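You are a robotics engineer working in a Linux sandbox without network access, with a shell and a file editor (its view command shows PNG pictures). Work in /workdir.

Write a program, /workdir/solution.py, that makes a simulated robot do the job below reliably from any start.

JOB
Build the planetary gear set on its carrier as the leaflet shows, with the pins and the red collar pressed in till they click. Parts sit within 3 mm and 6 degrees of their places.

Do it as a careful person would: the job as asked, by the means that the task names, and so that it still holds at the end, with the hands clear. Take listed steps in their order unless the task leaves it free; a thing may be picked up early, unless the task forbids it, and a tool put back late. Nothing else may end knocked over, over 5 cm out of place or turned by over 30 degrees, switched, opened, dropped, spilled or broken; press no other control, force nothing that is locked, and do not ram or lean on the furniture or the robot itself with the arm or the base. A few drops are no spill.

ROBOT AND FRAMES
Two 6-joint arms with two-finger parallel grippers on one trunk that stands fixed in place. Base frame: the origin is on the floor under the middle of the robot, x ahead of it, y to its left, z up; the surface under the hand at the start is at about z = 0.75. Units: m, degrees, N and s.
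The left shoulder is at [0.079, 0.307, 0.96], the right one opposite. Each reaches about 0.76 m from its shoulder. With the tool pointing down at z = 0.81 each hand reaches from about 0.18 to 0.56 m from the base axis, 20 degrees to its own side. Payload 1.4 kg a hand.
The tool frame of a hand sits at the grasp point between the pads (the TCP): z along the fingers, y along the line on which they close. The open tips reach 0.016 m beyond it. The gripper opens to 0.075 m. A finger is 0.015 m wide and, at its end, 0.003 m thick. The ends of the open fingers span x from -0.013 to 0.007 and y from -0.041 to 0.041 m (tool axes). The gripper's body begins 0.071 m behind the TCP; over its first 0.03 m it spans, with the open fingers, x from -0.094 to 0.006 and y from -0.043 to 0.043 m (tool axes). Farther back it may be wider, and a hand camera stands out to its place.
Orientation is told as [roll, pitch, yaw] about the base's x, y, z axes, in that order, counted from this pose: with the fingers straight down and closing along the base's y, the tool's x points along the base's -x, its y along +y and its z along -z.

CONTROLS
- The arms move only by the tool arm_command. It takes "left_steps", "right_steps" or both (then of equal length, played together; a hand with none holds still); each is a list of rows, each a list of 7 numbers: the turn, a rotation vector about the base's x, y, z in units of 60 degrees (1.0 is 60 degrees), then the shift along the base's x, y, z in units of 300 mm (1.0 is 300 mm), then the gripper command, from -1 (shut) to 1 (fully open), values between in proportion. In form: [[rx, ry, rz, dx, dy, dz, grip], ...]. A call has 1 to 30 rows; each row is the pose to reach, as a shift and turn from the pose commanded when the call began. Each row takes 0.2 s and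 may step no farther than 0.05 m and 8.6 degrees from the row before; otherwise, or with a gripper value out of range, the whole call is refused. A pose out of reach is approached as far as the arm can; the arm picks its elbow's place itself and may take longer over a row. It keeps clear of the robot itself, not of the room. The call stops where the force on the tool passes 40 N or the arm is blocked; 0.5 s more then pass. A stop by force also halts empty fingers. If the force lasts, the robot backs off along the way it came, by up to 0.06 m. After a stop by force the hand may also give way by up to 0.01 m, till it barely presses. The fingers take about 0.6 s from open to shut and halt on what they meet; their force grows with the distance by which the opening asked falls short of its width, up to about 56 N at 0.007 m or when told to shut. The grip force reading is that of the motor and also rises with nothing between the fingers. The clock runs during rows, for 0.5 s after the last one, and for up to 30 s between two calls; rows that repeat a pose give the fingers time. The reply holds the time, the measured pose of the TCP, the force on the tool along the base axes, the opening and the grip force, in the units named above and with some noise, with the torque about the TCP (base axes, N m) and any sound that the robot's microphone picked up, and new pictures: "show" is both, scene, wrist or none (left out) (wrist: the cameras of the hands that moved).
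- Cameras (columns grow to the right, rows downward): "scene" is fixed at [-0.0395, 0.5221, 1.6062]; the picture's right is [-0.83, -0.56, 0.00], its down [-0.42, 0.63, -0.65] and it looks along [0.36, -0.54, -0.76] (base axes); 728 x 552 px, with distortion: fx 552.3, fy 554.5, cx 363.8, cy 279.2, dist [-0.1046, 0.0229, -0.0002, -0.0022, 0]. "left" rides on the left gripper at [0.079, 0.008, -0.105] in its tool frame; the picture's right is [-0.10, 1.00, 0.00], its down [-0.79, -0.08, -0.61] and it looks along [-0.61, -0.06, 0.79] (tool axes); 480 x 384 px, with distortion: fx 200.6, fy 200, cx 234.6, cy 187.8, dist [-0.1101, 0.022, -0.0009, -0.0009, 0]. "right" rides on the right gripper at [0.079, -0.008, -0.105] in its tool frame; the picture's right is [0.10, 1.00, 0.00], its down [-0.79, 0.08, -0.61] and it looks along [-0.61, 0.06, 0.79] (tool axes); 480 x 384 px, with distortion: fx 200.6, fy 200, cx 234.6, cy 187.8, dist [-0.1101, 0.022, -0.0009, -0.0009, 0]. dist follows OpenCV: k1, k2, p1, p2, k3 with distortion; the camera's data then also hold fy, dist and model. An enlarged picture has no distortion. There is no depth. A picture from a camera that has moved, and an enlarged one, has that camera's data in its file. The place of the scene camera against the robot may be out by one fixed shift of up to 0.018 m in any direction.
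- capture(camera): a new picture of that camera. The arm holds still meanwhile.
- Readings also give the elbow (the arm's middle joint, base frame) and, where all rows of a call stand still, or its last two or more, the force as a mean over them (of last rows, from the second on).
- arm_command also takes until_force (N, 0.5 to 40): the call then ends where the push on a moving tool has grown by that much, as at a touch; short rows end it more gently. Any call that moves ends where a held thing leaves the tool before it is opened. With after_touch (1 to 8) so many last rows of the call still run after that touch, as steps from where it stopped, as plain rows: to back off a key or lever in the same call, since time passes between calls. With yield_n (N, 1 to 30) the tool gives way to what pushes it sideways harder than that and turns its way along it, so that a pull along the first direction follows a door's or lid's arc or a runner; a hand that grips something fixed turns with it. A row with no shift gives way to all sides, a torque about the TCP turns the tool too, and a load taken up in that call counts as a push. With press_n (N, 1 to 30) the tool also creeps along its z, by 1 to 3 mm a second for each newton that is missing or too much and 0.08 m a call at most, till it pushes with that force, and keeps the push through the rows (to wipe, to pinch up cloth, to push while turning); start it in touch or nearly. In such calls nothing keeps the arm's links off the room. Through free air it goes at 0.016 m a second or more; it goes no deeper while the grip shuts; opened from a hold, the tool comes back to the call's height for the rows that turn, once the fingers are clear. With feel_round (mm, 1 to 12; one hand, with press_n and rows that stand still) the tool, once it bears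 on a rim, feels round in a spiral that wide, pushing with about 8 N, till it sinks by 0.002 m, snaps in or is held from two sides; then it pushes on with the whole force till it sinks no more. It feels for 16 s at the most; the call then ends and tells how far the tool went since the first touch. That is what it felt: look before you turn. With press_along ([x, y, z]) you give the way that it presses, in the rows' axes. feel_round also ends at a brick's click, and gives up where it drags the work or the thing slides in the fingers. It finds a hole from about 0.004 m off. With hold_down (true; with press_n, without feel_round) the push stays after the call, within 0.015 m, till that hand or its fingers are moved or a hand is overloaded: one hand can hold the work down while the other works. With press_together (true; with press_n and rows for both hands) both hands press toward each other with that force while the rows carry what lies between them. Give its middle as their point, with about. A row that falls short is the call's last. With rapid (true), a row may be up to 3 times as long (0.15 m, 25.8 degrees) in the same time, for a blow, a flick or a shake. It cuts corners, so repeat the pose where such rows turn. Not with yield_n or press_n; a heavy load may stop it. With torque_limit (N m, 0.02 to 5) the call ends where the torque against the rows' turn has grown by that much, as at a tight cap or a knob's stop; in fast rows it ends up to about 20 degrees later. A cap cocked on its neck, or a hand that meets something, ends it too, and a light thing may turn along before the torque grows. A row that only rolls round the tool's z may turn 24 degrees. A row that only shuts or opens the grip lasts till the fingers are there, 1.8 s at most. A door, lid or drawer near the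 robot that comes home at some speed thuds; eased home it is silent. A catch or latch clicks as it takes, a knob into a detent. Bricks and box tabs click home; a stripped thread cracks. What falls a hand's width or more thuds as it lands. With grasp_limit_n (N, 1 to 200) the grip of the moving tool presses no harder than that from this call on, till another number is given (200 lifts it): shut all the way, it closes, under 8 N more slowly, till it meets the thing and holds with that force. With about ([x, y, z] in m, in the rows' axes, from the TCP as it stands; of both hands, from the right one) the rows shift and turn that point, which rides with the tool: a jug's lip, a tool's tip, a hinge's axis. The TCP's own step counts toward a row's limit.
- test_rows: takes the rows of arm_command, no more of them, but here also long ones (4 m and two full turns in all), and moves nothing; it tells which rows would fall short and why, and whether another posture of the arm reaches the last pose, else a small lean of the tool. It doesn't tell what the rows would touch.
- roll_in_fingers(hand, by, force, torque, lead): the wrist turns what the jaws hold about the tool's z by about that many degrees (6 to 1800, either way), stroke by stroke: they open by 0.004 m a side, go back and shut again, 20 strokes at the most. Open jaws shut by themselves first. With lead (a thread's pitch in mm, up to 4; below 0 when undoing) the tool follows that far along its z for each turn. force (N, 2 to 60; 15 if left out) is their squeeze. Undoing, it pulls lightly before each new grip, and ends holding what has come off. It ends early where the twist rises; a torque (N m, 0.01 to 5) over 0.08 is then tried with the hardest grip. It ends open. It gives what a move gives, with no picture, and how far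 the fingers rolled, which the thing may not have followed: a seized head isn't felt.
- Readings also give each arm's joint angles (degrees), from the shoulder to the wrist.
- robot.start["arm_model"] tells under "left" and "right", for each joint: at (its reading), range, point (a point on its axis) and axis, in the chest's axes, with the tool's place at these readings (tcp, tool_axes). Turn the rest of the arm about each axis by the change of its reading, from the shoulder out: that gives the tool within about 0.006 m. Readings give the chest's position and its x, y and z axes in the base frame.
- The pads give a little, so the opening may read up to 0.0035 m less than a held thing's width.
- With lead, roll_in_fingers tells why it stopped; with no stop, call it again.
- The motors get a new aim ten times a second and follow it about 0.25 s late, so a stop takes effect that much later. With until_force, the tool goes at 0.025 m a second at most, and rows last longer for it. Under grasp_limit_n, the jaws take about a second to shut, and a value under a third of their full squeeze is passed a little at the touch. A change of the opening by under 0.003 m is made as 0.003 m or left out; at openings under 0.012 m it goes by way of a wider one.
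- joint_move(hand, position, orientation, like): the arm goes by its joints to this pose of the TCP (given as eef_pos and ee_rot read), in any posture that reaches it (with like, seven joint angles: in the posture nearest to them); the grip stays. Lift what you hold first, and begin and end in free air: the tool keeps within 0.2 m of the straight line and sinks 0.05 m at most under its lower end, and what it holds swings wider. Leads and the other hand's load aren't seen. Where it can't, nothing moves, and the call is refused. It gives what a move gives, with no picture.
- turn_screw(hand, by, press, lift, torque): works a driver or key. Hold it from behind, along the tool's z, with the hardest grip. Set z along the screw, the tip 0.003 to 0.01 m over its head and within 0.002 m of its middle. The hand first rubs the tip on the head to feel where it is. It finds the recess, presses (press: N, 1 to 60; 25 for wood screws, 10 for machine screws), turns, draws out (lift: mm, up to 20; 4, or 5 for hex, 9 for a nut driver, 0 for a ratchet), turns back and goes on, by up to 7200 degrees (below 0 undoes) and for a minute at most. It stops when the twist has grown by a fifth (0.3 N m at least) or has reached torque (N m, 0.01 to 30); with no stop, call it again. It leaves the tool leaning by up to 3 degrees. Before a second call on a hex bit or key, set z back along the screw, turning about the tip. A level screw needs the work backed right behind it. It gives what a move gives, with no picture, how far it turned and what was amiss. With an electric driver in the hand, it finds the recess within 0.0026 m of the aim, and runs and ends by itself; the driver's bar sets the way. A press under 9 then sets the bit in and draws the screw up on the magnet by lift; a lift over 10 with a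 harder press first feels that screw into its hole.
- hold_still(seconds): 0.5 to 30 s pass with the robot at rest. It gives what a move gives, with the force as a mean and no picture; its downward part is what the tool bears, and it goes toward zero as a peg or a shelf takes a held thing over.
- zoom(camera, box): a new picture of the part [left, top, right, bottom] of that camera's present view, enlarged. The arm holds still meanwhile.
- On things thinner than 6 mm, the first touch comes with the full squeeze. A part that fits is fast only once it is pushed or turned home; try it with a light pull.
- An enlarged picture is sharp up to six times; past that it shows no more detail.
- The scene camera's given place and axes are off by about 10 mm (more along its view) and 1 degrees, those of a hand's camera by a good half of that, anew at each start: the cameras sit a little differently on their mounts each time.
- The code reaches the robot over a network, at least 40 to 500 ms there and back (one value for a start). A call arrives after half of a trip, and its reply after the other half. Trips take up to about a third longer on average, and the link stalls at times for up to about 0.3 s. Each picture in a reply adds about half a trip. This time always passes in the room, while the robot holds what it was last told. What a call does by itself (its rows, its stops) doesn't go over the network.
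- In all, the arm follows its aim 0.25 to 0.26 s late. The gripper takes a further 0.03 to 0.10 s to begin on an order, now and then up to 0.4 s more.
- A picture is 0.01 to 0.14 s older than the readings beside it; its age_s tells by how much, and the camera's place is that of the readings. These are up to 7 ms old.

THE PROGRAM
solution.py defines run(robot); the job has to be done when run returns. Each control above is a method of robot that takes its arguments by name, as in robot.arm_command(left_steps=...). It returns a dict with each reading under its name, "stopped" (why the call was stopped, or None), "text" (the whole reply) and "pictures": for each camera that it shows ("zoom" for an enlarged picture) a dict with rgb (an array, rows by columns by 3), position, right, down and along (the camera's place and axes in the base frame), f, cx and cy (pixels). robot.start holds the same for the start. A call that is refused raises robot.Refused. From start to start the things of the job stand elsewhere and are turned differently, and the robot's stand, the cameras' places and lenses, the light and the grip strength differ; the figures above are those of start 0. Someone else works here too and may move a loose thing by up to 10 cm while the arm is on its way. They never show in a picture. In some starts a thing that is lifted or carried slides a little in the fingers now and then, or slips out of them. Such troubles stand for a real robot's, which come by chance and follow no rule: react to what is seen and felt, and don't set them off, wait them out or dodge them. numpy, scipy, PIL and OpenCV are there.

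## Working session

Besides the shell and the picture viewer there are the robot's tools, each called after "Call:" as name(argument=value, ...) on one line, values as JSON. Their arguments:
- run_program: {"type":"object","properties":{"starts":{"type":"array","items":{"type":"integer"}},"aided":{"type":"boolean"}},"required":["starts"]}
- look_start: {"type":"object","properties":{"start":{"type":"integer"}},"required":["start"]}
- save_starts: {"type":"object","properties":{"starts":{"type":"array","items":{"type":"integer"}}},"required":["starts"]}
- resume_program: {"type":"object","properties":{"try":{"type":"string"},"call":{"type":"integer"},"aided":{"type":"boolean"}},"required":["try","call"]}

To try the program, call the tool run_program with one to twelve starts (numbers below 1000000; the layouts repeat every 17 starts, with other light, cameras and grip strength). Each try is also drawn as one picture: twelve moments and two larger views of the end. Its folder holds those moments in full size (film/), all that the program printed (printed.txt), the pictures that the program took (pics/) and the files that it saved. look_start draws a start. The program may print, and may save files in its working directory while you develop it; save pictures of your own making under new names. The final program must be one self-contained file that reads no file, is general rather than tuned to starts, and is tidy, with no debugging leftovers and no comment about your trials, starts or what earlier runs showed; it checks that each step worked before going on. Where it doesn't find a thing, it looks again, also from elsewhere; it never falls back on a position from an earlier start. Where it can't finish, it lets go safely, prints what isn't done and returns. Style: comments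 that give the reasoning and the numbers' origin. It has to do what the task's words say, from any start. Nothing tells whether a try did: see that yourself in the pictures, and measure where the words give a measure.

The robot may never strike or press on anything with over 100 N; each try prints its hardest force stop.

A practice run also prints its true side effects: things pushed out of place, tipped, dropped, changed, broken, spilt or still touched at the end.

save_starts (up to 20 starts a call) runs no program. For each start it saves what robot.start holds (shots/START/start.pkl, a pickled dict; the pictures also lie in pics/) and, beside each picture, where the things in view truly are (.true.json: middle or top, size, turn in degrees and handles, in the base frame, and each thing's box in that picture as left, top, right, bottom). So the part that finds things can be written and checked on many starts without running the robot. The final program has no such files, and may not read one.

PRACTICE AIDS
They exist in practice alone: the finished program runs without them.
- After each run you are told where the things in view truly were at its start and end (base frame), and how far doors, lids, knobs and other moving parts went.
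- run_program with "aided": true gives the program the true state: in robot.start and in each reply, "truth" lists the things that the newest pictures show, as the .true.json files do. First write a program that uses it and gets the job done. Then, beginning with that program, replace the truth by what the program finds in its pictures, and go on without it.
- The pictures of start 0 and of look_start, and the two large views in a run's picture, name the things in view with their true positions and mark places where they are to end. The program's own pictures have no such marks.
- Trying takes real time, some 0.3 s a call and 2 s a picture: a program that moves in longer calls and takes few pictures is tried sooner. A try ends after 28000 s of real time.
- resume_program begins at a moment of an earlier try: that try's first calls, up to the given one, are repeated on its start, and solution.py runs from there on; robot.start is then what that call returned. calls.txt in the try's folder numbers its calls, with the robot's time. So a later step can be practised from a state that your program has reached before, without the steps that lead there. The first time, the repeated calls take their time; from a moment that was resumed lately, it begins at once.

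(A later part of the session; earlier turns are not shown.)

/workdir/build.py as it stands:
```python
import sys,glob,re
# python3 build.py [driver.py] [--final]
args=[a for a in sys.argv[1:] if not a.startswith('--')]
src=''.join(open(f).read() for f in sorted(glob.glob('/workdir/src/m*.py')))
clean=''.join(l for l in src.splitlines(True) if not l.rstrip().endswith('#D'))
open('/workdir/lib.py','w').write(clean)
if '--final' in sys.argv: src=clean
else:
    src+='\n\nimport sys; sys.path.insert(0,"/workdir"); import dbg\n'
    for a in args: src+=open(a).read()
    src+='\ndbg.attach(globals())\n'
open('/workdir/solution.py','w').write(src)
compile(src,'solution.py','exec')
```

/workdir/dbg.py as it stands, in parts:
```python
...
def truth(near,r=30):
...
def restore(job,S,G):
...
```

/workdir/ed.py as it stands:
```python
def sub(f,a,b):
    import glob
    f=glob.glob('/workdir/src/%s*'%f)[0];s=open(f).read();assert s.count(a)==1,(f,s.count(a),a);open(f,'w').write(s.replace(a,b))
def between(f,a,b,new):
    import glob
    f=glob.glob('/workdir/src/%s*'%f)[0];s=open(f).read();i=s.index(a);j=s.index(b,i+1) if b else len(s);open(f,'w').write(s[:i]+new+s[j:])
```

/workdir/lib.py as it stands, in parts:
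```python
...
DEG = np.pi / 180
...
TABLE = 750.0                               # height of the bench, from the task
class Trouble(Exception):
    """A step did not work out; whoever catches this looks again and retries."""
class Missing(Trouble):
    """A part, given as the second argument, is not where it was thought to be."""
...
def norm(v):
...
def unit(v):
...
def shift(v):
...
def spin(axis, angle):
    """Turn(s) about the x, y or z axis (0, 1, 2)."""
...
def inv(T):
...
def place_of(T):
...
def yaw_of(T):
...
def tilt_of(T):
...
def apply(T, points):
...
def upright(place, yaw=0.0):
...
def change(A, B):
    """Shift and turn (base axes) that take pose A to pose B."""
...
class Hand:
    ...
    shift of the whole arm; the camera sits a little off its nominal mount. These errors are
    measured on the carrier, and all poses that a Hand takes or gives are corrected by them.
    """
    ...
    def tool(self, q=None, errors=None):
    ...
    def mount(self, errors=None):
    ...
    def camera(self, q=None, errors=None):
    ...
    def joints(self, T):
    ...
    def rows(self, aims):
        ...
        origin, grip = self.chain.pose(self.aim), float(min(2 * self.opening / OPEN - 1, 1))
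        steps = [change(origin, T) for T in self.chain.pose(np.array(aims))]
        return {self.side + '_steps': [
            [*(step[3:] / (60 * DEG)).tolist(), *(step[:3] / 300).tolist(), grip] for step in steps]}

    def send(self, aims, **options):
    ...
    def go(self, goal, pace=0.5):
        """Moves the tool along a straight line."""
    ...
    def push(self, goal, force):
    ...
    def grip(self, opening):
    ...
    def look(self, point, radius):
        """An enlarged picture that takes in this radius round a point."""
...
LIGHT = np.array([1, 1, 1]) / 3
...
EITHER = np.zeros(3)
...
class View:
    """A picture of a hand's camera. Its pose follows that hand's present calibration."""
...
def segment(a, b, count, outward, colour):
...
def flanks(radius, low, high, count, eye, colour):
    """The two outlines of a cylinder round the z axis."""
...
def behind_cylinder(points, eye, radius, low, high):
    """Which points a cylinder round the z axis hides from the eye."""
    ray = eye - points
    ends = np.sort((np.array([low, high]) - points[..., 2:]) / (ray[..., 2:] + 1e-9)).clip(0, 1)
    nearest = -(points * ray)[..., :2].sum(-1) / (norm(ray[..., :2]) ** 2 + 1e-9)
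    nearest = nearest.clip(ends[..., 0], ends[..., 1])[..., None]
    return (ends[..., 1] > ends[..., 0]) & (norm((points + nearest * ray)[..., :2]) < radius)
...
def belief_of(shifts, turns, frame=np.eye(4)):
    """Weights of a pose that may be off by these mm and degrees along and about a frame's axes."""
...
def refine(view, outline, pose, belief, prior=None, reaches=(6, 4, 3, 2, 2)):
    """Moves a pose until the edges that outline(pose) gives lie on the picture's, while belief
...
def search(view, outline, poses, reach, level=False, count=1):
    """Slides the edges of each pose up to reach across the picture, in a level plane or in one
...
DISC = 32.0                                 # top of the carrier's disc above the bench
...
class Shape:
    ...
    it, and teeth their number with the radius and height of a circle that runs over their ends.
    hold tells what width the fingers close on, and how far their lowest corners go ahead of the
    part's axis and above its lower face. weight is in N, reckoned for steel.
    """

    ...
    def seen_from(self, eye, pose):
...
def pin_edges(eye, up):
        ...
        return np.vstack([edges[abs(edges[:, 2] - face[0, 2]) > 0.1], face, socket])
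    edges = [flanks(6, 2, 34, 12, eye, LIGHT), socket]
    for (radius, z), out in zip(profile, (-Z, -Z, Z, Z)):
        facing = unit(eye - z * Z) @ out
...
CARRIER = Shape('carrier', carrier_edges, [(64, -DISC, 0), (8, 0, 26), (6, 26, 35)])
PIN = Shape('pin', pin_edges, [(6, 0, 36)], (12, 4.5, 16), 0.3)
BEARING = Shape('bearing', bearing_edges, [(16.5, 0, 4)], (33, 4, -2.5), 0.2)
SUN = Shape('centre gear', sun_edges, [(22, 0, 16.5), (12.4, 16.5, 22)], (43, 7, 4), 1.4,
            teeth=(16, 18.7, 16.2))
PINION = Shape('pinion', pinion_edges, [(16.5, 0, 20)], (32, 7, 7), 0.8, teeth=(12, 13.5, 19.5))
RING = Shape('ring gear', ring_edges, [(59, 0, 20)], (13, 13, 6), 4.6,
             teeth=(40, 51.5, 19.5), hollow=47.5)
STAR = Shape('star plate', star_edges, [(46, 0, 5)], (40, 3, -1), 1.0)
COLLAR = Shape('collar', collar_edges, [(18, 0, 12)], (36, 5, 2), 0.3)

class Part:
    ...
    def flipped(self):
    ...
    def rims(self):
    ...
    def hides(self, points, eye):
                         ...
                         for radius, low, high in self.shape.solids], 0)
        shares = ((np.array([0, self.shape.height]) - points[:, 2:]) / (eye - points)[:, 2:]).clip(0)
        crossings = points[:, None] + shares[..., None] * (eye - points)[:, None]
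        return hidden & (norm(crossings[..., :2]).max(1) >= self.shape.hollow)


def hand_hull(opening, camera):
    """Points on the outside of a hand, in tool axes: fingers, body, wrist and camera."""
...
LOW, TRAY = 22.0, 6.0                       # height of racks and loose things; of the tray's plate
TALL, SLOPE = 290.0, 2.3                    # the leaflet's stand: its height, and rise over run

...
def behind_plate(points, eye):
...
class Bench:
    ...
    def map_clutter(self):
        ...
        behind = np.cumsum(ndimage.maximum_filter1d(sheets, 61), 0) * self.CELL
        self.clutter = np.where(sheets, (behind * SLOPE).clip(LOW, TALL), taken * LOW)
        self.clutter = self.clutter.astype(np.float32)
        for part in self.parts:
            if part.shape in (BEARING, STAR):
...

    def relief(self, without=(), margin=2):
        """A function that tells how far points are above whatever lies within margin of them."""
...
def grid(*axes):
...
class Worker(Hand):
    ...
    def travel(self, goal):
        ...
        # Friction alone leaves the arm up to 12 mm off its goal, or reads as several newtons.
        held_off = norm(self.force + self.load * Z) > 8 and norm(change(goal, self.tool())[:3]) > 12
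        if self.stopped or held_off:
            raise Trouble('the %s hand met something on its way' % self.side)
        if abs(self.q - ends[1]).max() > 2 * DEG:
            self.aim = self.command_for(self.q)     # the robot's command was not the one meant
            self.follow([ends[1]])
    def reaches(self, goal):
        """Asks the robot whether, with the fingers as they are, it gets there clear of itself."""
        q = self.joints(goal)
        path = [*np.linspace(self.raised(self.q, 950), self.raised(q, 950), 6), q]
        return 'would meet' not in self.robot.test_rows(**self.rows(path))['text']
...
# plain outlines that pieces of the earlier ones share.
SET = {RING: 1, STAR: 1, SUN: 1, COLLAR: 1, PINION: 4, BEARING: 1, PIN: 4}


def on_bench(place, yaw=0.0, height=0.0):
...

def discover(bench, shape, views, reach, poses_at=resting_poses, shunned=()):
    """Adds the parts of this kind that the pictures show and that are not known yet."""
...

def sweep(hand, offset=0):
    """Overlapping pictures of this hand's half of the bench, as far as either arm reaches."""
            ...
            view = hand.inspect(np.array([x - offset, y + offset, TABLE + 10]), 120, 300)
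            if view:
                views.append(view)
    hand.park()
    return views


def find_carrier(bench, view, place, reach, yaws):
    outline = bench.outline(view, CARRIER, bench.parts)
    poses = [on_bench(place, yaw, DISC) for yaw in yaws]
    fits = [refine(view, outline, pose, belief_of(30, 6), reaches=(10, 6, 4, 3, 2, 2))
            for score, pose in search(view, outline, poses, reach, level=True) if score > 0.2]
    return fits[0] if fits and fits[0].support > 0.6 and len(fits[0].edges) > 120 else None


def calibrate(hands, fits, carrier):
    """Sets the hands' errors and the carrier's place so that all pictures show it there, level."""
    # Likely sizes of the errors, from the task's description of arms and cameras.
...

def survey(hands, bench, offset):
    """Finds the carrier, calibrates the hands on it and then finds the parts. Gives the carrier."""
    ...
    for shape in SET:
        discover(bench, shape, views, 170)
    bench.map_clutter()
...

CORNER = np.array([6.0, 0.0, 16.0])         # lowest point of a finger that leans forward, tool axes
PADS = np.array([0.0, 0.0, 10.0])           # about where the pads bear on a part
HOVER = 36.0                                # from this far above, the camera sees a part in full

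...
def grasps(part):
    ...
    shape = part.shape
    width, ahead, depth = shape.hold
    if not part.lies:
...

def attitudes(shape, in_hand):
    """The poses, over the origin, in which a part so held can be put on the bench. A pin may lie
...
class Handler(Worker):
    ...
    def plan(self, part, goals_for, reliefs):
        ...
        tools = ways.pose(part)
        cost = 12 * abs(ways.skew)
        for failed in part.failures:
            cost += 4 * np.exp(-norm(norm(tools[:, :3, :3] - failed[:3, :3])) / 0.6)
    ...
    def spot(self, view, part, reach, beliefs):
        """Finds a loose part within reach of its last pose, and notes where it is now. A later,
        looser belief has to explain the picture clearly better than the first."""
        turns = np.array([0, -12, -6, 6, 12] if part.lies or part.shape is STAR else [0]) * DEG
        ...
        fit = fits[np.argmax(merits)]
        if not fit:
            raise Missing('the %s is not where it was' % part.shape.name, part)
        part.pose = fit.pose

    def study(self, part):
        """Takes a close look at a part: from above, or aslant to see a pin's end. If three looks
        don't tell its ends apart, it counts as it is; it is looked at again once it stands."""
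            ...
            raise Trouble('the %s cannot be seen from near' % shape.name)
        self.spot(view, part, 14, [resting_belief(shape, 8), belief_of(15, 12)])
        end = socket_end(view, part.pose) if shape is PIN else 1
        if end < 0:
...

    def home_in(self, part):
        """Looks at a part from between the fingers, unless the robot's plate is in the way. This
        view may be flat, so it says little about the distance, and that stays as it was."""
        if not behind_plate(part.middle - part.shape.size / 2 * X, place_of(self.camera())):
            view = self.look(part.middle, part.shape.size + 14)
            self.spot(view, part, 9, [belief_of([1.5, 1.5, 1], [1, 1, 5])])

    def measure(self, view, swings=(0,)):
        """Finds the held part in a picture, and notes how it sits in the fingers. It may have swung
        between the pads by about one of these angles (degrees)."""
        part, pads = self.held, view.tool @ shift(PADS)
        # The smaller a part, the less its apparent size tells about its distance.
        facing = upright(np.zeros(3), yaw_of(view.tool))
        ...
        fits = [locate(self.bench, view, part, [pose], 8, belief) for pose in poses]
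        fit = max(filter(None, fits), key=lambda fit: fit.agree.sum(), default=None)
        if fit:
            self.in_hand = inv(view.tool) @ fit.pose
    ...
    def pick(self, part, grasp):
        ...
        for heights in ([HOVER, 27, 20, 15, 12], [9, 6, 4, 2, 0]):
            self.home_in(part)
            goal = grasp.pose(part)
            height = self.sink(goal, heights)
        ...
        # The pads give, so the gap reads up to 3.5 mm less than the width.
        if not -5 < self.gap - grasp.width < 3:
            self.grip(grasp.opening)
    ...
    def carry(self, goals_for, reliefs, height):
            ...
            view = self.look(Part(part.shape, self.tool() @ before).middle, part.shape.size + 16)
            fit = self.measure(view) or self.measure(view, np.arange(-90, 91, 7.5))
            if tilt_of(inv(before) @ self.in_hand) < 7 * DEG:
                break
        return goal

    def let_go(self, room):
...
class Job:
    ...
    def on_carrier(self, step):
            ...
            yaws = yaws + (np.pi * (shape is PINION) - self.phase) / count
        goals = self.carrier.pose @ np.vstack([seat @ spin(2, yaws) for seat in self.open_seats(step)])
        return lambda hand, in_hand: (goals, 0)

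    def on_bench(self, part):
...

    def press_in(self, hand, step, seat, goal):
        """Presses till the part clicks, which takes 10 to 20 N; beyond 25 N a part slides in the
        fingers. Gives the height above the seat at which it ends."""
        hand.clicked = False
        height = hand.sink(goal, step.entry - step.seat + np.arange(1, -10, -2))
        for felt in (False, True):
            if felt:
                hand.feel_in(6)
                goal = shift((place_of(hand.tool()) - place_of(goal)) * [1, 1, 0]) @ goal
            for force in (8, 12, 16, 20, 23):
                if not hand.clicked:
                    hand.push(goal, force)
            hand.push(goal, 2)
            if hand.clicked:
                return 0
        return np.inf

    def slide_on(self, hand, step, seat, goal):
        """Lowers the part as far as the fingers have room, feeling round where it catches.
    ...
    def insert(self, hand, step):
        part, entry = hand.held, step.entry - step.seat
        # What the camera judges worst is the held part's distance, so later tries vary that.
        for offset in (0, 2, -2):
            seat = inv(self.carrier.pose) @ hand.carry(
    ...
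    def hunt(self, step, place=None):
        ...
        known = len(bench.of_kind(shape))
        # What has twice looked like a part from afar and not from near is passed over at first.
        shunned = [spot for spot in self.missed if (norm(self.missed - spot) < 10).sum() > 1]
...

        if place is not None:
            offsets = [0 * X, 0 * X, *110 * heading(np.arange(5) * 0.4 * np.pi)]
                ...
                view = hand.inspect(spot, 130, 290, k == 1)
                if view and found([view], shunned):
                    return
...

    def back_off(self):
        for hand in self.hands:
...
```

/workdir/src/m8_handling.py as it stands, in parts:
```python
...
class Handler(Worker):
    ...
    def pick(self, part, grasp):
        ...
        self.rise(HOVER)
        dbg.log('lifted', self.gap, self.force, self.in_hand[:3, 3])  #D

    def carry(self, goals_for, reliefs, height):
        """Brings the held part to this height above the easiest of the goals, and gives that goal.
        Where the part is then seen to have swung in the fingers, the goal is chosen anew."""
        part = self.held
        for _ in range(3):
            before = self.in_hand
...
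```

```bash
cd /workdir && ./lg 029_start19 812 822 | head -12; cat > o20.py <<'E'
from off import *
import sys
ims=[]
for r in sys.argv[1:]:
    S=pickle.load(open(glob.glob(f'runs/{r}/ck_survey.pkl')[0],'rb'));job=Job(Fake(S['start']));dbg.restore(job,S,vars(lib));b=job.bench
    im=np.dstack([(b.clutter*255/290)*(b.clutter>22),b.bare*90+(b.clutter==TRAY)*60,((b.clutter>0)&(b.clutter<=22))*200]).astype(np.uint8)
    im[b.clutter>22]+=np.array([0,0,60],np.uint8)
    for p in b.parts:
        for q in p.rims(): im[b.footprint(q)]=255
    ims.append(im[100:520][::-1,::-1])
    sc=S['start']['pictures']['scene']['rgb'][...,::-1]
    ims.append(cv2.resize(sc,(int(728*420/552),420)))
cv2.imwrite('v/a.png',np.vstack([np.hstack(ims[i:i+2]) for i in range(0,len(ims),2)]))
E
rm v/a.png; python3 o20.py 029_start19 029_start20
```

```text
 813    travel right [1.0 0.1 0.9 -0.1 -0.3 0.2] [-1.7 -0.3 -0.2]
 815    travel right [2.6 -0.6 -0.0 0.1 -0.1 0.1] [1.0 -0.1 -0.5]
 815 FOUND pin [485.1 558.2 757.1] bore plug [310.0 458.0 760.0] yaw -90.0 tilt 0
 815 options []
 815 options [43.7 inf]
 816    travel left [-17.1 -7.2 22.8 -1.0 3.8 -1.4] [-6.0 -4.5 8.5]
 816 TROUBLE the left hand met something on its way
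 817 options []
 817 options [43.7 inf]
 818    travel left [-10.9 -3.2 34.2 0.4 2.7 -1.2] [-1.7 -4.5 14.0]
 818 TROUBLE the left hand met something on its way
 819 options []
```

View /workdir/v/a.png

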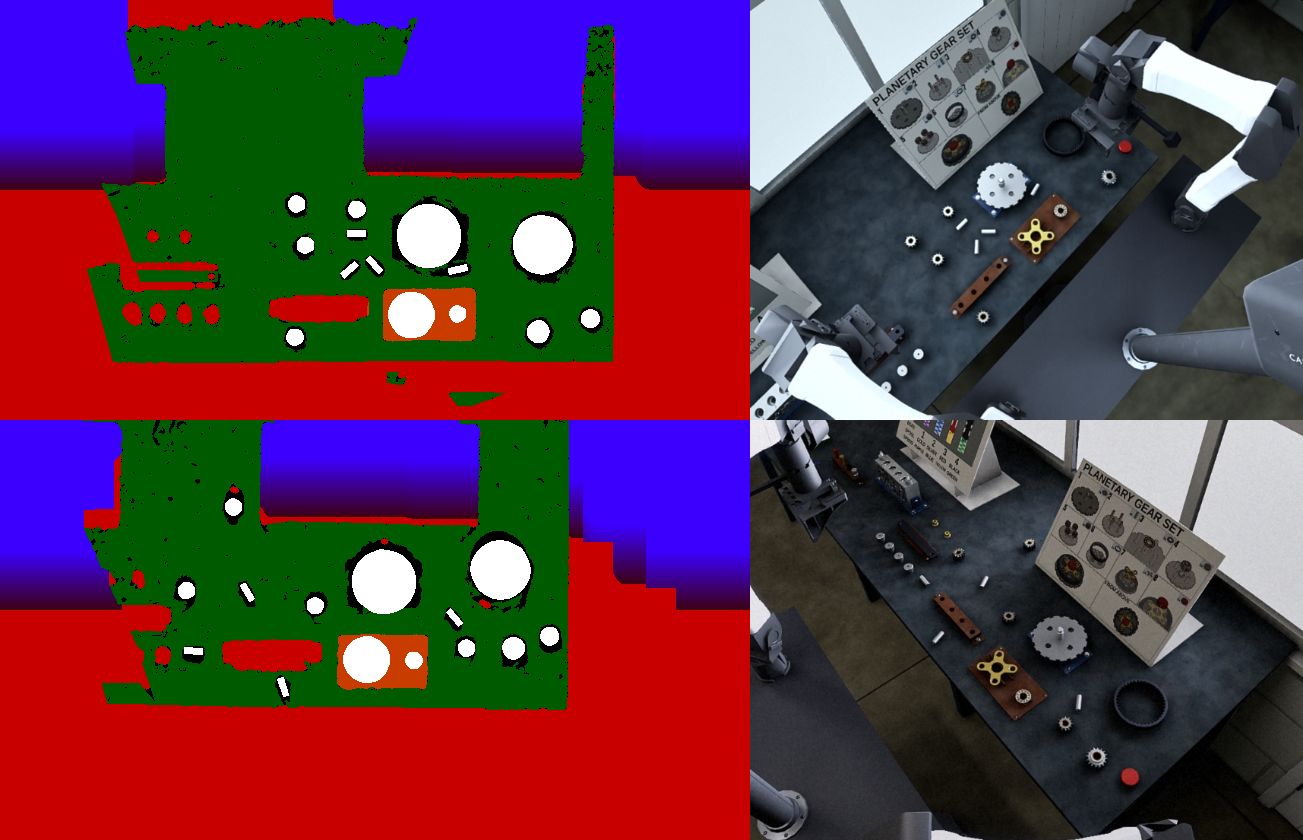

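```bash
cd /workdir && cat > e2.py <<'E'
from ed import *
# ---- parts
sub('m4','''    hold tells what width the fingers close on, and how far their lowest corners go ahead of the
    part's axis and above its lower face. weight is in N, reckoned for steel.
''','''    hold tells what width the fingers close on, how far their pads stay short of the part's axis,
    and how far their tips stay above its lower face. weight is in N, reckoned for steel.
''')
sub('m4','''    edges = [flanks(6, 2, 34, 12, eye, LIGHT), socket]
''','''    sides = flanks(6, 2, 34, 12, eye, LIGHT)
    edges = [sides[sides[:, 6:9] @ up > -0.85], socket]     # the underside is lost in its shadow
''')
sub('m4',"(12, 4.5, 16), 0.3)","(12, 1.5, 16), 0.3)")
sub('m4',"(33, 4, -2.5), 0.2)","(33, 0, -1.5), 0.2)")
sub('m4',"(43, 7, 4), 1.4","(43, 4, 4), 1.4")
sub('m4',"(32, 7, 7), 0.8","(32, 4, 7), 0.8")
sub('m4',"(13, 13, 6), 4.6","(13, 10, 6), 4.6")
sub('m4',"(40, 3, -1), 1.0","(42.5, 0, -1), 1.0")
sub('m4',"(36, 5, 2), 0.3","(36, 2, 2), 0.3")
sub('m4','''        shares = ((np.array([0, self.shape.height]) - points[:, 2:]) / (eye - points)[:, 2:]).clip(0)
        crossings = points[:, None] + shares[..., None] * (eye - points)[:, None]
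''','''        ray = eye - points
        shares = ((np.array([0, self.shape.height]) - points[:, 2:]) / ray[:, 2:]).clip(0)
        crossings = points[:, None] + shares[..., None] * ray[:, None]
''')
sub('m4','''def hand_hull(opening, camera):''','''def finger_edges(gap):
    """The outline of the fingertips as the hand's own camera sees it, in tool axes."""
    parts = []
    for side in (-1, 1):
        corners = np.array([(4.7, 6.4, -4), (4.7, 3.2, 14), (4.7, 2.1, 16), (4.7, 0.5, 16),
                            (3.2, 0, 16), (-5, 0, 16), (-8.3, 0, 14), (-19, 0, 2)])
        corners[:, 1] = side * (corners[:, 1] + gap / 2 + 0.4)
        parts += [segment(a, b, count, out, EITHER) for a, b, count, out in
                  zip(corners[::2], corners[1::2], (10, 3, 8, 10), (side * Y, Z, Z, unit(Z - X)))]
    return np.vstack(parts)


def hand_hull(opening, camera):''')
# ---- arm
sub('m2','''        steps = [change(origin, T) for T in self.chain.pose(np.array(aims))]
        return {self.side + '_steps': [
            [*(step[3:] / (60 * DEG)).tolist(), *(step[:3] / 300).tolist(), grip] for step in steps]}
''','''        steps = np.array([change(origin, T) for T in self.chain.pose(np.array(aims))])
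        rows = np.c_[steps[:, 3:] / (60 * DEG), steps[:, :3] / 300, np.full(len(steps), grip)]
        return {self.side + '_steps': rows.tolist()}
''')
sub('m2','''    measured on the carrier, and all poses that a Hand takes or gives are corrected by them.''',
'''    measured on the carrier and the fingertips, and all poses that a Hand takes or gives are
    corrected by them.''')
# ---- bench
sub('m5','''        self.clutter = np.where(sheets, (behind * SLOPE).clip(LOW, TALL), taken * LOW)
''','''        self.clutter = np.where(sheets, (behind * SLOPE).clip(LOW, TALL), taken * LOW)
        self.clutter[~self.seen] = self.clutter[~self.seen].clip(UNSEEN)
''')
sub('m5','''TALL, SLOPE = 290.0, 2.3 ''','''UNSEEN = 90.0                               # height allowed for where no picture reaches
TALL, SLOPE = 290.0, 2.3 ''')
sub('m5','''    def relief(self, without=(), margin=2):''','''    def rails(self, part):
        """The way that the two rails under the bearing run, if this is the bearing and on the tray:
        across the line to the star plate. They are as long as the bearing is wide."""
        if part.shape is BEARING and part.middle[2] > TABLE + TRAY - 1:
            for star in self.of_kind(STAR):
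                return unit(np.cross(Z, star.middle - part.middle))
        return np.zeros(3)

    def relief(self, without=(), margin=2):''')
# ---- worker
sub('m6','''        held_off = norm(self.force + self.load * Z) > 8 and norm(change(goal, self.tool())[:3]) > 12
        if self.stopped or held_off:
            raise Trouble('the %s hand met something on its way' % self.side)
        if abs(self.q - ends[1]).max() > 2 * DEG:
''','''        astray = norm(change(goal, self.tool())[:3]) > 12
        if self.stopped or (astray and norm(self.force + self.load * Z) > 8):
            near = norm((self.bench.spots - place_of(self.tool()))[..., :2]) < 130
            self.bench.clutter[near & (self.bench.clutter >= LOW)] += 40    # taller than thought
            raise Trouble('the %s hand met something on its way' % self.side)
        if astray or abs(self.q - ends[1]).max() > 2 * DEG:
''')
sub('m6','''        """Asks the robot whether, with the fingers as they are, it gets there clear of itself."""
        q = self.joints(goal)
''','''        """Asks the robot whether, with the fingers as they are, it gets there clear of itself. The
        command may have to lead the tool by some millimetres, which is allowed for."""
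        q = self.joints(shift([-3, 0, -5]) @ goal)
''')
# ---- survey
between('m7','def discover(','def sweep(','''def discover(bench, shape, views, poses_at=resting_poses, least=0.6, missed=()):
    """Adds the parts of this kind that the pictures show and that are not known yet. Real ones
    show over 0.8 of their edges, corners of other things up to 0.7; each look in vain that was
    taken at a place counts against it."""
    fits = []
    for view in views:
        found = search(view, lambda pose: shape.seen_from(view.eye, pose),
                       poses_at(shape, view.target), 170, level=True, count=SET[shape] + 1)
        for score, pose in found:
            if score > (0.25 if shape.teeth else 0.5 if shape is STAR else 0.68):
                fit = examine(bench, view, shape, pose, resting_belief(shape, 5), bench.parts)
                if fit and (fit.toothed or not shape.teeth):
                    middle = Part(shape, fit.pose).middle
                    fit.merit = (0.9 + fit.share / 10 if fit.toothed else fit.share) - 0.15 * sum(
                        norm(place - middle) < 10 for place in missed)
                    fits.append(fit)
    for fit in sorted(fits, key=lambda fit: -fit.merit):
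        part = Part(shape, fit.pose)
        known = any(norm((other.middle - part.middle)[:2]) < max(other.shape.radius, 10) + 2
                    for other in bench.parts if other.shape is not CARRIER)
        # Only what lies on the carrier's disc is that high, and nothing fits far under it.
        out = min(norm((other.middle - part.middle)[:2]) for other in bench.of_kind(CARRIER))
        possible = out < 64 if part.middle[2] > TABLE + DISC - 5 else out > 55
        possible &= bench.clutter[bench.cells(part.middle)] < 3 * LOW or bench.bare[
            norm(bench.spots - part.middle) < shape.radius + 20].any()      # else it is a drawing
        if possible and not known and fit.merit > least and len(bench.of_kind(shape)) < SET[shape]:
            bench.parts.append(part)


''')
between('m7','def calibrate(','def survey(','''def find_fingers(hand):
    """Takes a picture of the open fingers. Gives where the point between their tips is in the
    camera's axes, or None if they don't stand out. Their gap tells the distance."""
    view = hand.look(apply(hand.tool(), TIPS), 50)
    edges = finger_edges(view.gap)
    ray = unit(apply(view.tool, TIPS) - view.eye)
    poses = shift(np.arange(-28, 29, 4)[:, None] * ray) @ view.tool
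    for _, pose in search(view, lambda pose: edges, poses, 14):
        fit = refine(view, lambda pose: edges, pose, belief_of(10, 0.3))
        dbg.log('fingers', hand.side, fit.support, apply(inv(view.tool) @ fit.pose, TIPS) - TIPS)  #D
        return apply(fit.seen, TIPS) if fit.support > 0.6 else None


def calibrate(hands, fits, tips, carrier):
    """Sets the hands' errors and the carrier's place so that all pictures show it there, level,
    and show the fingertips where they are."""
    # Likely sizes of the errors, from the task's description of arms and cameras.
    likely = np.r_[[0.7 * DEG] * 3, [3 * DEG] * 3, [10] * 3, [9] * 3, [0.5 * DEG] * 3, [0.3] * 3]
    noise = np.r_[[0.5] * 3, [0.2 * DEG] * 3]

    def misses(x):
        pose, out = on_bench(x[:2], x[2] * DEG, DISC), [x[3:]]
        for hand, errors in zip(hands, x[3:].reshape(len(hands), -1) * likely):
            own = [fit for fit in fits if fit.view.hand is hand]
            cameras = hand.camera(np.reshape([fit.view.q for fit in own], (-1, 6)), errors)
            out += [change(pose, camera @ fit.seen) / noise for camera, fit in zip(cameras, own)]
            out += [(apply(hand.mount(errors), seen) - TIPS) / 0.4 for seen in tips[hand.side]]
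        return np.concatenate(out)

    start = np.concatenate([carrier.pose[:2, 3], [yaw_of(carrier.pose) / DEG]]
                           + [hand.errors / likely for hand in hands])
    result = least_squares(misses, start, loss='soft_l1', f_scale=2, max_nfev=25)
    carrier.pose = on_bench(result.x[:2], result.x[2] * DEG, DISC)
    for hand, errors in zip(hands, result.x[3:].reshape(len(hands), -1) * likely):
        hand.errors = errors


def set_up(hands, bench, carrier):
    """Each hand looks at the carrier from well spread postures and is calibrated on it."""
    fits, tips = [], {hand.side: [] for hand in hands}
    for hand in hands:
        poses = hand.viewpoints(place_of(carrier.pose), 220)
        poses = poses[:max(12, len(poses) * 2 // 3)]
        for k, pose in enumerate(spread_out(poses, hand.joints(poses), 8)):
            hand.travel(pose)
            seen = find_fingers(hand) if len(tips[hand.side]) < 4 else None
            if seen is not None:
                tips[hand.side].append(seen)
            view = hand.look(place_of(carrier.pose), 85 if k else 105)
            yaws = yaw_of(carrier.pose) + np.arange(-8, 9, 4) * DEG
            fit = find_carrier(bench, view, place_of(carrier.pose), 50, yaws)
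            if fit:
                fits.append(fit)
                if k in (0, 3):
                    calibrate(hands, fits, tips, carrier)
        calibrate(hands, fits, tips, carrier)
        hand.park()


''')
sub('m7',"discover(bench, shape, views, 170)","discover(bench, shape, views)")
sub('m7','''BEARING: 1, PIN: 4}
''','''BEARING: 1, PIN: 4}
TIPS = 12 * Z                               # the point between the fingertips, in tool axes
''')
# ---- handling
sub('m8','''CORNER = np.array([6.0, 0.0, 16.0])         # lowest point of a finger that leans forward, tool axes
PADS = np.array([0.0, 0.0, 10.0])           # about where the pads bear on a part
''','''PADS = 10 * Z                               # where the pads bear: 6 mm from a finger's end and edges
''')
between('m8','    width, ahead, depth = shape.hold','def attitudes(','''    width, short, depth = shape.hold
    if not part.lies:
        # A pad rests on two teeth of a gear, or between two arms of the star plate.
        count = shape.teeth[0] if shape.teeth else 4 if shape is STAR else 24
        sides = [-52, 52] if shape is RING else [0]     # the ring is taken by its wall
        yaw, lean, side = grid((np.arange(count) + 0.5) * 2 * np.pi / count,
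                               np.r_[-35:0:10, 0:56:5] * DEG, sides)
        tips = side[:, None] * Y + depth * Z - short * X
        frame = np.eye(4) if part.stands else inv(part.pose) @ part.flipped()
        width, skew, group = np.full_like(yaw, width), 0 * yaw, lean + side
    else:
        # Across its near end, so that the far end can be stood on. Where there is no room for
        # that: across its middle, if need be askew, or from end to end.
        yaw, lean, skew = grid(np.arange(4) * np.pi / 2, np.r_[-35:0:9, 1:56:3] * DEG,
                               np.array([0, -20, 20, -40, 40]) * DEG)
        across = abs(np.cos(yaw)) > 0.5
        by_end = across & (lean > 30 * DEG)
        keep = (skew == 0) | (across & ~by_end)
        yaw, lean, skew, across, by_end = (v[keep] for v in (yaw, lean, skew, across, by_end))
        tips = -by_end[:, None] * (shape.height / 2 - 5) * X - (shape.radius + 1) * Z
        frame = inv(part.pose) @ upright(part.middle, np.arctan2(*part.pose[1::-1, 2]))
        width, group = np.where(across, width, shape.height), lean + 9 * yaw
    pads = tips + 6 * (abs(np.sin(lean)) + np.cos(lean))[:, None] * Z
    tools = frame @ spin(2, yaw) @ shift(pads) @ spin(1, np.pi - lean) @ shift(-PADS)
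    return Grasp(inv(tools), width, skew), group


''')
sub('m8','''        cost = 12 * abs(ways.skew)
''','''        cost = 12 * abs(ways.skew) + 10 * (tools[:, :3, 1] @ self.bench.rails(part)) ** 2
''')
sub('m8','''        """Finds a loose part within reach of its last pose, and notes where it is now. A later,
        looser belief has to explain the picture clearly better than the first."""''','''        """Looks for a loose part within reach of its last pose, and notes where it is now. A later,
        looser belief has to explain the picture clearly better than the first."""''')
sub('m8','''        if not fit:
            raise Missing('the %s is not where it was' % part.shape.name, part)
        part.pose = fit.pose
''','''        if fit:
            part.pose = fit.pose
        return fit
''')
sub('m8','''        self.spot(view, part, 14, [resting_belief(shape, 8), belief_of(15, 12)])
''','''        fit = self.spot(view, part, 14, [resting_belief(shape, 8), belief_of(15, 12)])
        if not fit or (shape is PIN and fit.share < 0.5):   # any straight edge is half a pin
            raise Missing('the %s is not where it was' % shape.name, part)
''')
between('m8','    def home_in(','    def measure(','''    def home_in(self, part):
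        """Looks at a part from between the fingers; False if it should show but doesn't. This view
        may be flat, so it says little about the distance, and that stays as it was."""
        eye = place_of(self.camera())
        if behind_plate(part.middle - part.shape.size / 2 * X, eye):
            return True
        view = self.look(part.middle, part.shape.size + 14)
        points = apply(part.pose, part.shape.seen_from(eye, part.pose)[:, :3])
        return (self.bench.hidden(view, points, [part]).mean() > 0.6
                or bool(self.spot(view, part, 9, [belief_of([1.5, 1.5, 1], [1, 1, 5])])))

''')
sub('m8','''    def measure(self, view, swings=(0,)):''','''    def measure(self, view, swings=(0,), needed=0.0):''')
sub('m8','''        fit = max(filter(None, fits), key=lambda fit: fit.agree.sum(), default=None)
''','''        fits = [fit for fit in fits if fit and fit.support > needed]
        fit = max(fits, key=lambda fit: fit.agree.sum(), default=None)
''')
sub('m8','''self.measure(view, np.arange(-90, 91, 7.5))''','''self.measure(view, np.arange(-90, 91, 7.5), 0.7)''')
sub('m8','''            self.home_in(part)
            goal''','''            if not self.home_in(part) and heights[0] == HOVER:
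                raise Missing('the %s is no longer there' % part.shape.name, part)
            goal''')
sub('m8','''        if not -5 < self.gap - grasp.width < 3:''','''        if abs(self.gap - grasp.width) > 4.5:''')
sub('m8','''        dbg.log('lifted', self.gap, self.force, self.in_hand[:3, 3])  #D
''','''        dbg.log('lifted', self.gap, self.force, self.in_hand[:3, 3])  #D
        if self.force[2] + self.load < -7 and self.tool()[2, 3] < goal[2, 3] + HOVER / 2:
            self.held, self.in_hand = None, np.eye(4)
            self.go(goal)
            self.grip(grasp.opening)
            raise Trouble('the fingers took hold of something fixed')
''')
sub('m8','''            if tilt_of(inv(before) @ self.in_hand) < 7 * DEG:
                break
        return goal
''','''            if tilt_of(inv(before) @ self.in_hand) < 7 * DEG:
                return goal
        raise Trouble('the %s does not keep still in the fingers' % part.shape.name)
''')
# ---- job
sub('m9','''        goals = self.carrier.pose @ np.vstack([seat @ spin(2, yaws) for seat in self.open_seats(step)])
        return lambda hand, in_hand: (goals, 0)
''','''        goals = np.vstack([seat @ spin(2, yaws) for seat in self.open_seats(step)])
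        # Fingers that lean backward are for parts close to the robot; here they have no room.
        return lambda hand, in_hand: (self.carrier.pose @ goals, 60 * (in_hand[0, 2] > 0.02))
''')
between('m9','    def press_in(','    def slide_on(','''    def press_in(self, hand, step, seat, goal):
        """Presses till the part clicks, which takes 10 to 20 N; beyond 25 N a part slides in the
        fingers. Gives the height above the seat at which it ends."""
        hand.clicked = False
        height = hand.sink(goal, step.entry - step.seat + np.arange(1, -10, -2))
        dbg.log('reached', height, 'entry', step.entry - step.seat)  #D
        for force in (8, 12, 16, 20, 23, 26):
            hand.push(goal, force)
            dbg.log('push', force, dbg.d6(goal, hand.tool()), hand.force, hand.clicked)  #D
            # 12 N take a part nearly home, unless it stands on the rim; more would not help then.
            on_rim = force >= 12 and change(goal, hand.tool())[2] > 1.5
            if hand.clicked or on_rim or hand.stopped:
                break
        hand.push(goal, 2)
        self.height_seen(hand, seat)  #D
        return 0 if hand.clicked else np.inf

'''.replace("        height = hand.sink(goal, step.entry - step.seat + np.arange(1, -10, -2))\n        dbg.log('reached', height, 'entry', step.entry - step.seat)  #D","        hand.sink(goal, step.entry - step.seat + np.arange(1, -10, -2))\n        dbg.log('reached', change(goal, hand.tool())[2], 'entry', step.entry - step.seat)  #D"))
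sub('m9','''        # What the camera judges worst is the held part's distance, so later tries vary that.
        for offset in (0, 2, -2):''','''        # The joints let go in jerks, so a try may miss by chance. What the camera judges worst is
        # the held part's distance, so later tries vary that.
        for offset in (0, 0, -1.5, 1.5, 0):''')
between('m9','''        # What has twice looked like a part''','''        if place is not None:''','''
        def found(views, least):
            for poses_at in (resting_poses, standing_poses, poses_on_disc):
                discover(bench, shape, views, poses_at, least, self.missed)
                if len(bench.of_kind(shape)) > known:
                    dbg.log('FOUND', shape.name, bench.parts[-1].middle, dbg.truth(bench.parts[-1].middle))  #D
                    return True

        views = []
''')
between('m9','''                if view and found([view], shunned):''','''    def back_off(''','''                if view:
                    views.append(view)
                    if found([view], 0.72):
                        return
        self.sweeps += 1
        offset = OFFSETS[self.sweeps % len(OFFSETS)]
        views += [view for hand in self.hands for view in sweep(self.use(hand), offset)]
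        if found(views, 0.72):
            return
        part = Part(shape, np.eye(4))
        if self.look_into(self.use(self.hands[0]), step, part, self.open_seats(step), 0.6):
            bench.parts.append(part)
        elif not found(views, 0):
            raise Trouble('a %s cannot be found' % shape.name)

''')
E
python3 e2.py && python3 build.py && awk 'length>100{print FILENAME": "FNR}' lib.py; cat o14.py | head -30
```

```text
lib.py: 1284
from off import *
import time
job,hand,view=ld('026_start0',434)
job.carrier=job.bench.parts[0]
for shape,p in ((PIN,[181,-233,756]),(COLLAR,[195,-386,756])):
  part=nearest(job,np.array(p),shape);part.barred=[];print(part.middle)
  for h in job.hands:
    part.barred=[]
    for k in range(6):
        t=time.time();c,g=h.plan(part,job.on_bench(part),job.reliefs(part))
        if g is None: break
        T=g.pose(part);print(h.side,'%.1f'%c,dbg.tp(T),g.skew/DEG,g.opening,'plate %.0f'%off_plate(apply(T,hand_hull(g.opening,h.mount()))).min(),'nominal',h.chain.pose(h.joints(T))[:3,3],'%.1fs'%(time.time()-t));part.barred.append(T)
```

```bash
cd /workdir && sed -n 1284p lib.py; python3 - <<'E'
from ed import *
sub('m8',"PADS = 10 * Z                               # where the pads bear: 6 mm from a finger's end and edges","PADS = 10 * Z                               # where a pad bears: 6 mm from the finger's end and edges") if 0 else None
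sub('m8',"# where the pads bear: 6 mm from a finger's end and edges","# where a pad bears: 6 mm from its end and its edges")
E
python3 build.py && awk 'length>100{print FILENAME": "FNR}' lib.py; python3 o14.py
```

```text
PADS = 10 * Z                               # where the pads bear: 6 mm from a finger's end and edges
[ 180.42 -233.63  756.72]
Traceback (most recent call last):
  File "/workdir/o14.py", line 10, in <module>
    t=time.time();c,g=h.plan(part,job.on_bench(part),job.reliefs(part))
                      ~~~~~~^^^^^^^^^^^^^^^^^^^^^^^^^^^^^^^^^^^^^^^^^^^
  File "/workdir/lib.py", line 1380, in plan
    ways, group = grasps(part)
                  ~~~~~~^^^^^^
  File "/workdir/lib.py", line 1323, in grasps
    tips = -by_end[:, None] * (shape.height / 2 - 5) * X - (shape.radius + 1) * Z
           ^^^^^^^^^^^^^^^^
TypeError: The numpy boolean negative, the `-` operator, is not supported, use the `~` operator or the logical_not function instead.
```

```bash
cd /workdir && python3 - <<'E'
from ed import *
sub('m8',"tips = -by_end[:, None] * (shape.height / 2 - 5) * X","tips = by_end[:, None] * (5 - shape.height / 2) * X")
E
python3 build.py && python3 o14.py; cat > o21.py <<'E'
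from off import *
import lib
# offline check of find_fingers on start pictures
for d in ['029_start20','029_start31']:
    S=pickle.load(open(glob.glob('runs/'+d+'/ck_*.pkl')[0],'rb'));job=Job(Fake(S['start']))
    for h in job.hands:
        h.look=lambda p,r: View(S['start']['pictures'][h.side],h,p)
        s=find_fingers(h);print(d,h.side,None if s is None else TIPS-apply(h.mount(),s))
E
python3 o21.py
```

```text
[ 180.42 -233.63  756.72]
left 77.0 [ 185.2  -227.79  764.75 -129.33   49.     -0.  ] 0.0 52.0 plate -18 nominal [ 185.27 -233.24  776.65] 0.2s
left 81.5 [ 184.98 -228.07  765.15 -129.33   46.     -0.  ] 0.0 52.0 plate -20 nominal [ 184.94 -234.03  776.69] 0.2s
left 82.0 [ 185.41 -227.54  764.3  -129.33   52.     -0.  ] 0.0 52.0 plate -16 nominal [ 185.57 -232.41  776.53] 0.2s
left 86.1 [ 184.74 -228.36  765.51 -129.33   43.      0.  ] 0.0 52.0 plate -22 nominal [ 184.57 -234.8   776.67] 0.2s
left 90.7 [ 184.49 -228.66  765.83 -129.33   40.      0.  ] 0.0 52.0 plate -24 nominal [ 184.17 -235.54  776.58] 0.2s
left 91.1 [ 185.61 -227.3   763.81 -129.33   55.      0.  ] 0.0 52.0 plate -15 nominal [ 185.83 -231.54  776.35] 0.1s
right 54.5 [ 184.86 -237.27  766.27  -39.33  -35.     -0.  ] 0.0 28.0 plate -5 nominal [ 189.18 -238.67  763.41] 0.2s
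right 55.0 [ 181.81 -233.62  766.4     0.67   -8.     -0.  ] 40.0 42.0 plate 5 nominal [ 187.4  -231.66  765.14] 0.2s
right 55.7 [ 180.25 -233.63  765.82    0.67    1.     -0.  ] 40.0 42.0 plate 4 nominal [ 186.58 -230.99  765.88] 0.2s
right 58.3 [ 183.34 -233.6   766.78    0.67  -17.     -0.  ] 40.0 42.0 plate 5 nominal [ 187.96 -232.21  764.39] 0.2s
right 62.6 [ 181.73 -234.09  766.4   -19.33   -8.     -0.  ] 20.0 35.0 plate -1 nominal [ 188.52 -233.05  765.56] 0.2s
right 64.0 [ 179.72 -233.64  766.1     0.67    4.     -0.  ] 40.0 42.0 plate 0 nominal [ 186.25 -230.73  766.62] 0.2s
[ 191.72 -389.7   755.85]
left 104.5 [ 192.44 -379.5   765.9   -93.55   55.22   -0.48] 0.0 52.0 plate -20 nominal [ 189.93 -386.47  784.3 ] 0.1s
left 140.4 [ 189.79 -379.68  765.93  -78.55   55.09   -0.52] 0.0 52.0 plate -37 nominal [ 186.78 -388.33  784.06] 0.1s
left 207.2 [ 187.27 -380.55  765.95  -63.55   54.95   -0.53] 0.0 52.0 plate -55 nominal [ 184.15 -390.89  783.24] 0.1s
right 9.0 [ 194.06 -389.8   768.87   -3.55  -25.48   -0.22] 0.0 52.0 plate 12 nominal [ 198.06 -392.16  765.11] 0.1s
right 9.0 [ 194.02 -389.22  768.87   11.45  -25.52   -0.09] 0.0 52.0 plate 8 nominal [ 197.35 -391.07  765.28] 0.1s
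right 15.3 [ 193.94 -390.37  768.87  -18.55  -25.41   -0.34] 0.0 52.0 plate 5 nominal [ 198.54 -393.43  765.06] 0.1s
right 17.9 [ 195.49 -388.92  768.37   11.45  -35.52   -0.09] 0.0 52.0 plate 8 nominal [ 197.31 -390.21  763.97] 0.1s
right 20.4 [ 193.83 -388.67  768.87   26.45  -25.53    0.05] 0.0 52.0 plate 2 nominal [ 196.49 -390.22  765.58] 0.1s
right 23.5 [ 195.56 -389.89  768.37   -3.55  -35.48   -0.22] 0.0 52.0 plate 12 nominal [ 198.17 -391.59  763.79] 0.1s
029_start20 left [-8.01  3.17 17.81]
029_start20 right [-6.52  6.52  2.32]
029_start31 left [14.17  5.66 -6.77]
029_start31 right [  5.09   0.04 -13.13]
```

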